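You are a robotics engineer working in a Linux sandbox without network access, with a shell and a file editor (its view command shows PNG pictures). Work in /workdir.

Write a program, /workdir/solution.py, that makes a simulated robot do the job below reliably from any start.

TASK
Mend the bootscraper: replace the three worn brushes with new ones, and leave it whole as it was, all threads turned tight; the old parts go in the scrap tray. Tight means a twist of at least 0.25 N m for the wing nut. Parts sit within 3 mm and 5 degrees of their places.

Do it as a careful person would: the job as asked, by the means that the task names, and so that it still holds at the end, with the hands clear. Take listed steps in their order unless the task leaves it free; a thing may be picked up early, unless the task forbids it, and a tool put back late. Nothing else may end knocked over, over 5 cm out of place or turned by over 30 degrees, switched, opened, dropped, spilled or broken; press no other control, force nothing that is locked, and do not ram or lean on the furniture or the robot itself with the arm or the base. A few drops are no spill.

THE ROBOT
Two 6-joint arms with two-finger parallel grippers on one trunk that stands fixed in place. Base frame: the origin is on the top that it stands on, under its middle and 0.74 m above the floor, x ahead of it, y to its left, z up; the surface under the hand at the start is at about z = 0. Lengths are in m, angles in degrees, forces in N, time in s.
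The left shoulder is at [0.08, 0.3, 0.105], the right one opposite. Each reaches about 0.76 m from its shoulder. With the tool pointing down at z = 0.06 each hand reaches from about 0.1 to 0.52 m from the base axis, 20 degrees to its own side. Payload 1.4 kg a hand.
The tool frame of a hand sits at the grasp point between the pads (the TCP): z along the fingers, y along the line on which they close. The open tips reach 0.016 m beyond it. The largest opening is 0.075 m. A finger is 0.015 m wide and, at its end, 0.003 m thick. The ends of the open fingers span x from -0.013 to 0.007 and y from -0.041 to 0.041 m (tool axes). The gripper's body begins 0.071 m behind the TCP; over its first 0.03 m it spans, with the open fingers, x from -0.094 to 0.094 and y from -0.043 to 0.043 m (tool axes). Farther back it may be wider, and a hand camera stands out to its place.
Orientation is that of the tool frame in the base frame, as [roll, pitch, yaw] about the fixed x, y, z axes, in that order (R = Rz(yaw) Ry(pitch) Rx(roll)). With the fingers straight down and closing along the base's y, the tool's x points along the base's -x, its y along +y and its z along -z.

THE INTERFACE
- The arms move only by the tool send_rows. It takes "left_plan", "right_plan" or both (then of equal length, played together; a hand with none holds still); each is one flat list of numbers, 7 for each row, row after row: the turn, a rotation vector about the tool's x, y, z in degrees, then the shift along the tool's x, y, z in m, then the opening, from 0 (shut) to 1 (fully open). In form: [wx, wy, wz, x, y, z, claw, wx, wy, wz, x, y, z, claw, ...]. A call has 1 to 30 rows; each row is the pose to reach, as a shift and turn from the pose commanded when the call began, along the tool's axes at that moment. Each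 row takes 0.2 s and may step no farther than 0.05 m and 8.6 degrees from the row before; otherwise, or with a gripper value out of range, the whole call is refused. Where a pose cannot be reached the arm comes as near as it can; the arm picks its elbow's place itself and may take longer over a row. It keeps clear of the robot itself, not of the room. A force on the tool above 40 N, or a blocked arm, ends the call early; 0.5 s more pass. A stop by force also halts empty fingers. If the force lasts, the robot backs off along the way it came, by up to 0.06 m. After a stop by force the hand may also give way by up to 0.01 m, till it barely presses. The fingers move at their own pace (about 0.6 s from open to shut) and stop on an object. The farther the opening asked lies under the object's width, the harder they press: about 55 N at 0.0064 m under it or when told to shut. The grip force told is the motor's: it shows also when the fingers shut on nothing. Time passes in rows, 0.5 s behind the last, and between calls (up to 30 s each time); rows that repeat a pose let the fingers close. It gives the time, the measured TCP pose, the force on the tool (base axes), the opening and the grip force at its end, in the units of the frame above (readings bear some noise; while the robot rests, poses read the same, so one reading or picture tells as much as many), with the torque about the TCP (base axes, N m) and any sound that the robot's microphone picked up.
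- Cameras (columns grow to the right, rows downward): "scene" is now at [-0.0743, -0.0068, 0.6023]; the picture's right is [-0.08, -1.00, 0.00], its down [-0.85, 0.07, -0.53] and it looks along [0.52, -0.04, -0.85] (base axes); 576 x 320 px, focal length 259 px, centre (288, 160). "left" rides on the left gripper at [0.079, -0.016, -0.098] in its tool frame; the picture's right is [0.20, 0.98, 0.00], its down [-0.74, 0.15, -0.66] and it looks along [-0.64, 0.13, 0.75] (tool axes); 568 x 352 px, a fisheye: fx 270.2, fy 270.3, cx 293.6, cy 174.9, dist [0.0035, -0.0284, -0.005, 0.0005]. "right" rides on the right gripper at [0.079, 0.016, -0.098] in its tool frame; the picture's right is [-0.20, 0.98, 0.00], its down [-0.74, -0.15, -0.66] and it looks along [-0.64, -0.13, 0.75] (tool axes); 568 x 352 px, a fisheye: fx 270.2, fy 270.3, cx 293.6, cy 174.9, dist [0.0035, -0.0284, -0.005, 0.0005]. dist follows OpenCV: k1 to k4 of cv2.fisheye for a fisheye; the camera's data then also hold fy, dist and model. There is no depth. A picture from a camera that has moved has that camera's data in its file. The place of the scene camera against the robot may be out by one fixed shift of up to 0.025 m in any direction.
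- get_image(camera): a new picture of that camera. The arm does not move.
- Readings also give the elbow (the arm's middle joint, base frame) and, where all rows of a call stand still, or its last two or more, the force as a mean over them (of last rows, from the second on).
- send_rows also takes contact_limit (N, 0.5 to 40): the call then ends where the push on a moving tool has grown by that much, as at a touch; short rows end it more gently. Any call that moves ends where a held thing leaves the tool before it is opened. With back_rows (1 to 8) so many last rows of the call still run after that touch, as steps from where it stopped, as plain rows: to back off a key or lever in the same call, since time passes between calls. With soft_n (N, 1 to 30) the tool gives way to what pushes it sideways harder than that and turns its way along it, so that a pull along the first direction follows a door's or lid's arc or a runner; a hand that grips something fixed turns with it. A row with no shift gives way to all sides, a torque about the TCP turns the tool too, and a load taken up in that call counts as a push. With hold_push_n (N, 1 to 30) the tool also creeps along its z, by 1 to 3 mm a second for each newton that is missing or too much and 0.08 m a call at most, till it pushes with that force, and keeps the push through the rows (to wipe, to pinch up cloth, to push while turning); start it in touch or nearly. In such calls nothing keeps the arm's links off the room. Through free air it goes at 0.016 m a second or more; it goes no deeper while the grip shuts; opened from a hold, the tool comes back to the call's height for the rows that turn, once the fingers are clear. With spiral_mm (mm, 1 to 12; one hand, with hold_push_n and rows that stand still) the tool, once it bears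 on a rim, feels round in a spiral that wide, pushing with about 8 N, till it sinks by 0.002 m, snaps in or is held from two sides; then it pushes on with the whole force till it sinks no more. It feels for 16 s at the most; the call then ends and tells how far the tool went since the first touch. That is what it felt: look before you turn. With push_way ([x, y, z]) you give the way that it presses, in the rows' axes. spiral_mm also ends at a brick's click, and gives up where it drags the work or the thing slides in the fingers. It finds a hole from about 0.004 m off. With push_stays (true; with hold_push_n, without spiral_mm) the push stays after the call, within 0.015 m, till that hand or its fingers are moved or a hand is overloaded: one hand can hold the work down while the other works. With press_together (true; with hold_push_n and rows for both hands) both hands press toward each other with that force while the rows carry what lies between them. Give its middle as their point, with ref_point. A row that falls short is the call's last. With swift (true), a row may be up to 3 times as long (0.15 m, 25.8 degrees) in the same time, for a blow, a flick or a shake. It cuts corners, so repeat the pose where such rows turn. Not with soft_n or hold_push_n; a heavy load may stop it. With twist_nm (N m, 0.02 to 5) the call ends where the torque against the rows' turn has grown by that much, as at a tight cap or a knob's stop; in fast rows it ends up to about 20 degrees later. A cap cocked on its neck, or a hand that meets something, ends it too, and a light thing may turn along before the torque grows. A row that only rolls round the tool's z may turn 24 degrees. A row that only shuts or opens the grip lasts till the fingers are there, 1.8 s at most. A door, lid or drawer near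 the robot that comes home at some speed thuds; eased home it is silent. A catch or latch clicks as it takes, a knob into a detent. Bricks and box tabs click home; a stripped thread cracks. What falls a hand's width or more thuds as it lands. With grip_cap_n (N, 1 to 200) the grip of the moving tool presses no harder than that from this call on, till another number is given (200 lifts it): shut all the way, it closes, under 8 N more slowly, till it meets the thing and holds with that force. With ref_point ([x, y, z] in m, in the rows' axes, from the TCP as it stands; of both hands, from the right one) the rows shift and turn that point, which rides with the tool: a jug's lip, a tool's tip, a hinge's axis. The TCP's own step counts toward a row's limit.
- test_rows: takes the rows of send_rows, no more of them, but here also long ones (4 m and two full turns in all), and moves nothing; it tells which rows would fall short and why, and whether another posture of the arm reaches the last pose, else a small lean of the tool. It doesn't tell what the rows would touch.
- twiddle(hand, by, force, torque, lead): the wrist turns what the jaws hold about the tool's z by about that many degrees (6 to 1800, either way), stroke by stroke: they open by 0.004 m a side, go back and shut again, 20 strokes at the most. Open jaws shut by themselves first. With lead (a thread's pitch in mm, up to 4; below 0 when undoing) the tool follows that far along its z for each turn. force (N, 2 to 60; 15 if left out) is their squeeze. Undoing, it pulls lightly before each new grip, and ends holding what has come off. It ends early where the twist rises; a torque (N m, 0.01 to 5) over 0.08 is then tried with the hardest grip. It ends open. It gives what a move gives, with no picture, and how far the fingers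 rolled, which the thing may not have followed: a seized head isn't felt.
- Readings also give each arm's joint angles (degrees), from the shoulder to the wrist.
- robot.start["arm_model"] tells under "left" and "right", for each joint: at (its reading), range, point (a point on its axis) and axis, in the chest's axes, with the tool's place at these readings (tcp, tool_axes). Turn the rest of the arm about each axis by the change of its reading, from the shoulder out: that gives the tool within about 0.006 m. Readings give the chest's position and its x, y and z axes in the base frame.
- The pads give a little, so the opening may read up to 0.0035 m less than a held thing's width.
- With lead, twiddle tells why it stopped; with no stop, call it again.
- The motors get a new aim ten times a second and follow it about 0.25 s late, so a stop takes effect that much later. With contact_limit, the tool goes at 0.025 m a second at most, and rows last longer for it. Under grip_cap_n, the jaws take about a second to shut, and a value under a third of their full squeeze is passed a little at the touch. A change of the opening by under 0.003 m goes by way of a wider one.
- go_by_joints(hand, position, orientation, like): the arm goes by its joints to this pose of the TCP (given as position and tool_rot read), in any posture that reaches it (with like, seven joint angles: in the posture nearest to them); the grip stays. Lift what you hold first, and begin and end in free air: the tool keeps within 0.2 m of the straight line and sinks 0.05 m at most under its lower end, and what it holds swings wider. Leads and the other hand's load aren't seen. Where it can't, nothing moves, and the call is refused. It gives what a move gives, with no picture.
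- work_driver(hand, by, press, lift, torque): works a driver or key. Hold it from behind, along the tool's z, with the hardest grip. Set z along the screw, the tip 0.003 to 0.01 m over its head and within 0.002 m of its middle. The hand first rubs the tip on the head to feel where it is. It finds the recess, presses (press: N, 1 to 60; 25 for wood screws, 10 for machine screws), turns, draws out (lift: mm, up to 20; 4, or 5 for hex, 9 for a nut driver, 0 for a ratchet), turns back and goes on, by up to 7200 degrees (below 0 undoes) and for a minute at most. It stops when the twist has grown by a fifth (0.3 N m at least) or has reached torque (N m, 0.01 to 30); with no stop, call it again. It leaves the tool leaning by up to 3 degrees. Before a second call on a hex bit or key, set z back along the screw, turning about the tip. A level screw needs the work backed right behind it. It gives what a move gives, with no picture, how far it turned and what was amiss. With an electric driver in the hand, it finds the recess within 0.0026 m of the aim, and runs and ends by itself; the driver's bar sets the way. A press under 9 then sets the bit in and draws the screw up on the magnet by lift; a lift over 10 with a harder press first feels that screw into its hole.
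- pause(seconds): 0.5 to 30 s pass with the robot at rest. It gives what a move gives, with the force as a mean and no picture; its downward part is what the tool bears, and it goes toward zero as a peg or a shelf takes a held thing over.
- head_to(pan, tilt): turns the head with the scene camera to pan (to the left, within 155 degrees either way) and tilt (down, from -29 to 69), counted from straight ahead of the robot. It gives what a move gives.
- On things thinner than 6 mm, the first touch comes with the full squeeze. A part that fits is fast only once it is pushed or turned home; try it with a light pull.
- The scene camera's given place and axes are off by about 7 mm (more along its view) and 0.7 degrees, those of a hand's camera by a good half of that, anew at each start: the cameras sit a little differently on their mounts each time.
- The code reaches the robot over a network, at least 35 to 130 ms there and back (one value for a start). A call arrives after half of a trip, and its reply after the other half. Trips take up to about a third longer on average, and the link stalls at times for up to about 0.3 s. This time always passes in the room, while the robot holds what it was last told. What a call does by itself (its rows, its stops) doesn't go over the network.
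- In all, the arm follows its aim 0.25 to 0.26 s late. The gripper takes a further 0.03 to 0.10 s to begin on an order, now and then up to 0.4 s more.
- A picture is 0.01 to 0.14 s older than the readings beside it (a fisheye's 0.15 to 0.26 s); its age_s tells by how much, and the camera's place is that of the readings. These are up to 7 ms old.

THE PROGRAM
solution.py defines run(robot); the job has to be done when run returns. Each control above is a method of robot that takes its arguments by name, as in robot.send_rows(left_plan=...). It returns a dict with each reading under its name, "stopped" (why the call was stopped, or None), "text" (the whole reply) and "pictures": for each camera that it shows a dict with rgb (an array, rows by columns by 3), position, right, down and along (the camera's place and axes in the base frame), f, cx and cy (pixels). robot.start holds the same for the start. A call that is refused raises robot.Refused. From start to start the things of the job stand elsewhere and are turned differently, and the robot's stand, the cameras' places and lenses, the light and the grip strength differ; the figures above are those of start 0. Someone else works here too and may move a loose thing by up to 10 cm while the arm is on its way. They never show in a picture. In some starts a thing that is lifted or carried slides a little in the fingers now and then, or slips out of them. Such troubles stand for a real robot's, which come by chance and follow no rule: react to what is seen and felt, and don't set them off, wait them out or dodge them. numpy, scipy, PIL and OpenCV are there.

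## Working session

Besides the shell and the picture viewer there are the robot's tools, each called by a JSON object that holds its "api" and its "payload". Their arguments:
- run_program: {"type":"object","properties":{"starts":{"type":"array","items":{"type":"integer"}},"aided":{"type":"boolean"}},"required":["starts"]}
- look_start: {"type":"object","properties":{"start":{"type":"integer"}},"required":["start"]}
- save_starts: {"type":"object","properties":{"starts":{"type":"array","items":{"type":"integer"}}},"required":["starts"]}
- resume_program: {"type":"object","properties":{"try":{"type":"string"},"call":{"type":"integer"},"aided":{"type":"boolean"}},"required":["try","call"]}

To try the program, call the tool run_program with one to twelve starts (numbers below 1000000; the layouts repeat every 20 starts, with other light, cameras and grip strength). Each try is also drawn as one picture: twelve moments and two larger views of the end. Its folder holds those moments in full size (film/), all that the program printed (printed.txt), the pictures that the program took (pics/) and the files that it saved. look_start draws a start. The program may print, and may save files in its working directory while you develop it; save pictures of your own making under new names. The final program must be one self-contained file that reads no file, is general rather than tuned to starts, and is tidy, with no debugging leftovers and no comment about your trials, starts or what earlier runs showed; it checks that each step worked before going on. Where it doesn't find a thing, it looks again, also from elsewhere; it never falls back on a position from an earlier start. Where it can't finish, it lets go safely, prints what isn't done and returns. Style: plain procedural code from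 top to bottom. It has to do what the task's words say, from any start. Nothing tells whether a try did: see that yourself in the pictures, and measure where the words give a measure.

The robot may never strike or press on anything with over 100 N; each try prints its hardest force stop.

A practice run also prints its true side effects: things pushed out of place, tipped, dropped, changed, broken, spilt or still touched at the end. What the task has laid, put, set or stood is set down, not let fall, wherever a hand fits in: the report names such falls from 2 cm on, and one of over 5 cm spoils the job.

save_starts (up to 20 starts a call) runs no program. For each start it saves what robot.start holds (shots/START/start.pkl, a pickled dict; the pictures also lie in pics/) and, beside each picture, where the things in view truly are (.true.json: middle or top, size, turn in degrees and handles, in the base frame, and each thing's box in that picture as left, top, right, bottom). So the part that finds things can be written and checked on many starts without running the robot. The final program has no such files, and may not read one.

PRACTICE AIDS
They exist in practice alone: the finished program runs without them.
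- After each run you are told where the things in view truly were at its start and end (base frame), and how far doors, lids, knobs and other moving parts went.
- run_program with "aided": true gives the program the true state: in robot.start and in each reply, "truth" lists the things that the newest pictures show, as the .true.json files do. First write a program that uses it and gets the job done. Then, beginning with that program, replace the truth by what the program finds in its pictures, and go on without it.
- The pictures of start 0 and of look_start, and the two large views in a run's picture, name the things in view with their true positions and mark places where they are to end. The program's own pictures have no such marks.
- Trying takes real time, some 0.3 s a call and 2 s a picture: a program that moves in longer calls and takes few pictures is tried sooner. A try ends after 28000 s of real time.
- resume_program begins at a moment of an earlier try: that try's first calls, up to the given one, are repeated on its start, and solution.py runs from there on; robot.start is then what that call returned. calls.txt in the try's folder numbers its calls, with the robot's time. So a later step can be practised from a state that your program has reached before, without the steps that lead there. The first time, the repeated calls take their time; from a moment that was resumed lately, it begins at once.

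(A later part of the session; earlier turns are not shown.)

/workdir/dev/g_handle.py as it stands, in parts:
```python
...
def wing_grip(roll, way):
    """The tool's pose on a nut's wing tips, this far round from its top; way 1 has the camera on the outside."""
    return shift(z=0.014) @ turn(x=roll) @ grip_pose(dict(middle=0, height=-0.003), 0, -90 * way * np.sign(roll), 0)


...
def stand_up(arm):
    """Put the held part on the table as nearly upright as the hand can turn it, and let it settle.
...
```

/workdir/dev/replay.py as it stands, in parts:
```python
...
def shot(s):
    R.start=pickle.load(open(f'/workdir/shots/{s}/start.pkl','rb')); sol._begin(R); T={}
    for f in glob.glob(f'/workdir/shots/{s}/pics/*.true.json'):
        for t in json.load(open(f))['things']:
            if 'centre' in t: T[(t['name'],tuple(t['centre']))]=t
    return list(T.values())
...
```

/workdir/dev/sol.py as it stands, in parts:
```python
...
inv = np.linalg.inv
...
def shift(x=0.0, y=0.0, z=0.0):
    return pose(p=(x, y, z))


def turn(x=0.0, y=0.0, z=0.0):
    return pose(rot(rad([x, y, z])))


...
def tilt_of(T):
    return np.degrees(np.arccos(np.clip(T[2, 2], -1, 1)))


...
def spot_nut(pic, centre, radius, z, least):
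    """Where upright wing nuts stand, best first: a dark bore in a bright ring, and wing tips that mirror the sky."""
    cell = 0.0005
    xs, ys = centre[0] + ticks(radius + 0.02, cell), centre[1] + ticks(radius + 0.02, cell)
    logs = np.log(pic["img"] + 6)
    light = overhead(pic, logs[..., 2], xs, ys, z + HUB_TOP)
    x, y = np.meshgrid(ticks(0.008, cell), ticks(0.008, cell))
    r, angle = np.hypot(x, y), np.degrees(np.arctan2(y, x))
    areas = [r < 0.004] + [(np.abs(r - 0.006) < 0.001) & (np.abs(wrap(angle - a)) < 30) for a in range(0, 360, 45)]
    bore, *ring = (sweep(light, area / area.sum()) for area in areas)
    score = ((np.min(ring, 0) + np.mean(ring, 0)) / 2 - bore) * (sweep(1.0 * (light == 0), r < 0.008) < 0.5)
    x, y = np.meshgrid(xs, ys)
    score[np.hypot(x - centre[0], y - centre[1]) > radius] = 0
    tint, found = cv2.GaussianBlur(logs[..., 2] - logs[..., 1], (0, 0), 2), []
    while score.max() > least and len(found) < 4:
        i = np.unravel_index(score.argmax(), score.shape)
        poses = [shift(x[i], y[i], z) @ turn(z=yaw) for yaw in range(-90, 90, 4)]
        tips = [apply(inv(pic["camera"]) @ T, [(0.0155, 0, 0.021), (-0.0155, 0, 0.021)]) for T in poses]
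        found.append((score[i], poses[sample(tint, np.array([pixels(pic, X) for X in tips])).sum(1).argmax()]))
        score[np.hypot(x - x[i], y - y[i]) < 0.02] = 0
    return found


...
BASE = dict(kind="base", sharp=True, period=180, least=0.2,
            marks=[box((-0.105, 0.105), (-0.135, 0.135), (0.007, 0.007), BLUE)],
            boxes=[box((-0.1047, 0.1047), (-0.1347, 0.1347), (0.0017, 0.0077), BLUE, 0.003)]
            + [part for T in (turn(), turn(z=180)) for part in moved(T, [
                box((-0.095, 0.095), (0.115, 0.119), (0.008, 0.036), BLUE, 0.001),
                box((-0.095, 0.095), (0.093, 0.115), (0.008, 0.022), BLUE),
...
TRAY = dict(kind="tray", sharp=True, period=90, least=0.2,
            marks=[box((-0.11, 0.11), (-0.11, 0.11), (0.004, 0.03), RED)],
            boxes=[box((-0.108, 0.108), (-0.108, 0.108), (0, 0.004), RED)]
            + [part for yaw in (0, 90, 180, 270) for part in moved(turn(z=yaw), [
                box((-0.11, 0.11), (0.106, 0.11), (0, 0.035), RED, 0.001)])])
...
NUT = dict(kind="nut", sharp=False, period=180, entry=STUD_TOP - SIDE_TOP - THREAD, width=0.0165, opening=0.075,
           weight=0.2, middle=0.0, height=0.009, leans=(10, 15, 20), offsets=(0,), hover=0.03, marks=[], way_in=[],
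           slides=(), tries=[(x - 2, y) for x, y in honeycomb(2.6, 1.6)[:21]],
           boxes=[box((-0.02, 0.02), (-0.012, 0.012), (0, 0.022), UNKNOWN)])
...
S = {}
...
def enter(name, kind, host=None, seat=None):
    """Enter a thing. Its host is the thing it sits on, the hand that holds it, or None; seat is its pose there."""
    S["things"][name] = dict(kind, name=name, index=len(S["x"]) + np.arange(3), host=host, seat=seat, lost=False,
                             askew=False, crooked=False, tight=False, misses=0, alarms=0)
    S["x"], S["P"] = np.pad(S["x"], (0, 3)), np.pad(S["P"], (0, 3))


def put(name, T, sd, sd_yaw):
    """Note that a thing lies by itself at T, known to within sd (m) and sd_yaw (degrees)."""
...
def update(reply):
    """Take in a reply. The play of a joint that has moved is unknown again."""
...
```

```bash
cd /workdir/dev; cat a_geom.py b_vision.py c_parts.py c_arm.py d_track.py e_move.py f_find.py f_search.py g_handle.py h_job.py x5.py z_debug.py > sol.py; grep -n "environ" mock.py | cut -c1-220; grep -ln "pick_up_askew\|stand_up" *.py; (timeout 100 python3 mock.py 5 15 > /tmp/r1.txt 2>&1 &) ; cat > t_nut.py <<'E'
from replay import *
import time
shot(15); arm=S['arms']['right']
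S['ends']={s:dict(arm=None,given=shift(z=.6),ray=np.array([0,y,-.6])) for s,y in ((1,.48),(-1,-.695))}
enter('base',BASE); put('base',shift(.335,-.108),.005,1); enter('tray',TRAY); put('tray',shift(.345,-.408),.005,1)
name='right wing nut'; enter(name,NUT); th=S['things'][name]
G_=stand_up.__globals__
class Hit(Exception): pass
def stop(a,T,*k): raise Hit(T)
G_['travel']=stop; G_['allowed']=lambda a,p:True; G_['way_to']=lambda a,p:True; G_['log']=lambda *a:None
for deg,tilt in ((60,0),(-60,0),(95,0),(125,0),(-125,0),(125,30),(110,-30)):
  for way in (1,-1):
    G=wing_grip(deg,way)@turn(x=tilt); th.update(host='right',seat=inv(G),askew=True); arm.update(load=th,gap=.04); t=time.time()
    try: stand_up(arm)
    except Hit as h:
        P=h.args[0]@inv(G); print(deg,tilt,way,'put down with tilt %.0f'%tilt_of(P),'%.1fs'%(time.time()-t),flush=True)
    except Missing as m: print(deg,tilt,way,'MISSING','%.1fs'%(time.time()-t),flush=True)
E
timeout 90 python3 t_nut.py 2>&1 | tail -20; cut -c1-150 /tmp/r1.txt
```

```text
47:    shake={s:rng.uniform(-.02,.02)*(seed>1) for s in (1,-1)}; shake[-1]+=float(os.environ.get('SHORT',0)); off=np.r_[rng.normal(size=2)*.005*(seed>1),0]
65:    if os.environ.get('REDO'):
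71:    if os.environ.get('MIDDLE'):
73:            put(os.environ['MIDDLE'],shift(.17,-.03)@turn(z=90),.001,1); assemble()
75:    if os.environ.get('TURNED'):
80:                    if os.environ['TURNED']=='mid': P=shift(.178,0)@turn(z=90)
83:                    if os.environ['TURNED']=='mid' and side=='left': P=free_spots(th,[arm])[0]
e11.py
fin.py
g_handle.py
h_job.py
mock2.py
sol.py
t_182b.py
t_cover.py
t_hem.py
60 0 1 put down with tilt 20 0.7s
60 0 -1 put down with tilt 20 0.7s
-60 0 1 put down with tilt 20 0.7s
-60 0 -1 put down with tilt 20 0.7s
95 0 1 put down with tilt 90 1.3s
95 0 -1 put down with tilt 60 2.0s
125 0 1 put down with tilt 95 0.6s
125 0 -1 put down with tilt 95 1.5s
-125 0 1 put down with tilt 95 0.6s
-125 0 -1 put down with tilt 95 1.8s
125 30 1 MISSING 0.4s
125 30 -1 MISSING 0.4s
110 -30 1 MISSING 0.3s
110 -30 -1 MISSING 0.3s
```

```bash
cd /workdir/dev; grep -n "argv\|pick_up_askew\|stand_up" mock2.py | cut -c1-220; sleep 25; cut -c1-150 /tmp/r1.txt
```

```text
18:                pick_up_askew(name); stand_up(S['arms'][th['host']]); go_home(S['arms']['left']); go_home(S['arms']['right']); res=''
25:for st in sys.argv[3:]: trial(int(st),int(sys.argv[1]),int(sys.argv[2]))
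```

```bash
cd /workdir/dev; sed -i 's/pick_up_askew(name);/pick_up_askew(name,int(__import__("os").environ.get("FALLS",0)));/' mock2.py; (FALLS=3 timeout 70 python3 mock2.py 1 6 12 2>&1 | cut -c1-170 | tail -12); cut -c1-150 /tmp/r1.txt; cmp fin.py ../solution.py && echo same
```

```text
12  wing nut 122 r 0.39 [444. 265.] | [-0.038 0. 0.02 ] lean 10 0 FAIL the right wing nut was hemmed in t 19 cpu 5 
12  wing nut 90 r 0.38 [ 404. -135.] | right tool tilt 15 on part 90 opening 46 rise 5 -15 roll 90 tool tilt 0 [179. 29. 19.] room 17  t 18 cpu 4 
12 ide brush 54 r 0.25 [150.  62.] | left tool tilt 42 on part 20 opening 75 rise 0 -15 roll 0 tool tilt 20 [ 97. 564. 65.] room 56  t 28 cpu 4 
12 ide brush 90 r 0.19 [245. 299.] | left tool tilt 0 on part 90 opening 75 rise 0 0 roll 30 tool tilt 60 [173. 582. 45.] room 9  t 19 cpu 4 
12 ide brush -90 r 0.16 [220. 305.] | [-0.003 0. 0.02 ] lean 10 0 FAIL the right side brush was hemmed in t 21 cpu 4 
12 ide brush 180 r 0.19 [248. 297.] | left tool tilt 15 on part 180 opening 60 rise 0 -15 roll -115 tool tilt 65 [176. 601. 43.] room 8  t 20 cpu 3 
start 12 t 140 cpu 26 leaf 43 elbow 17 q2 46 lack [-0.0, -0.0, -0.0] close [] | ar:b0/-15  []
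Done: the new brushes are in, both wing nuts are tight, and the worn brushes are in the tray.
start 15 t 596 cpu 53 leaf 31 elbow 33 q2 41 lack [-0.0, -0.0, -0.0] close [5, 5, 5] | rs:r15 ls:l15 wb:r10 wb:r10 wb:r10 nb:l10 nb:r10 nb:r10 nb:l30 
same
```

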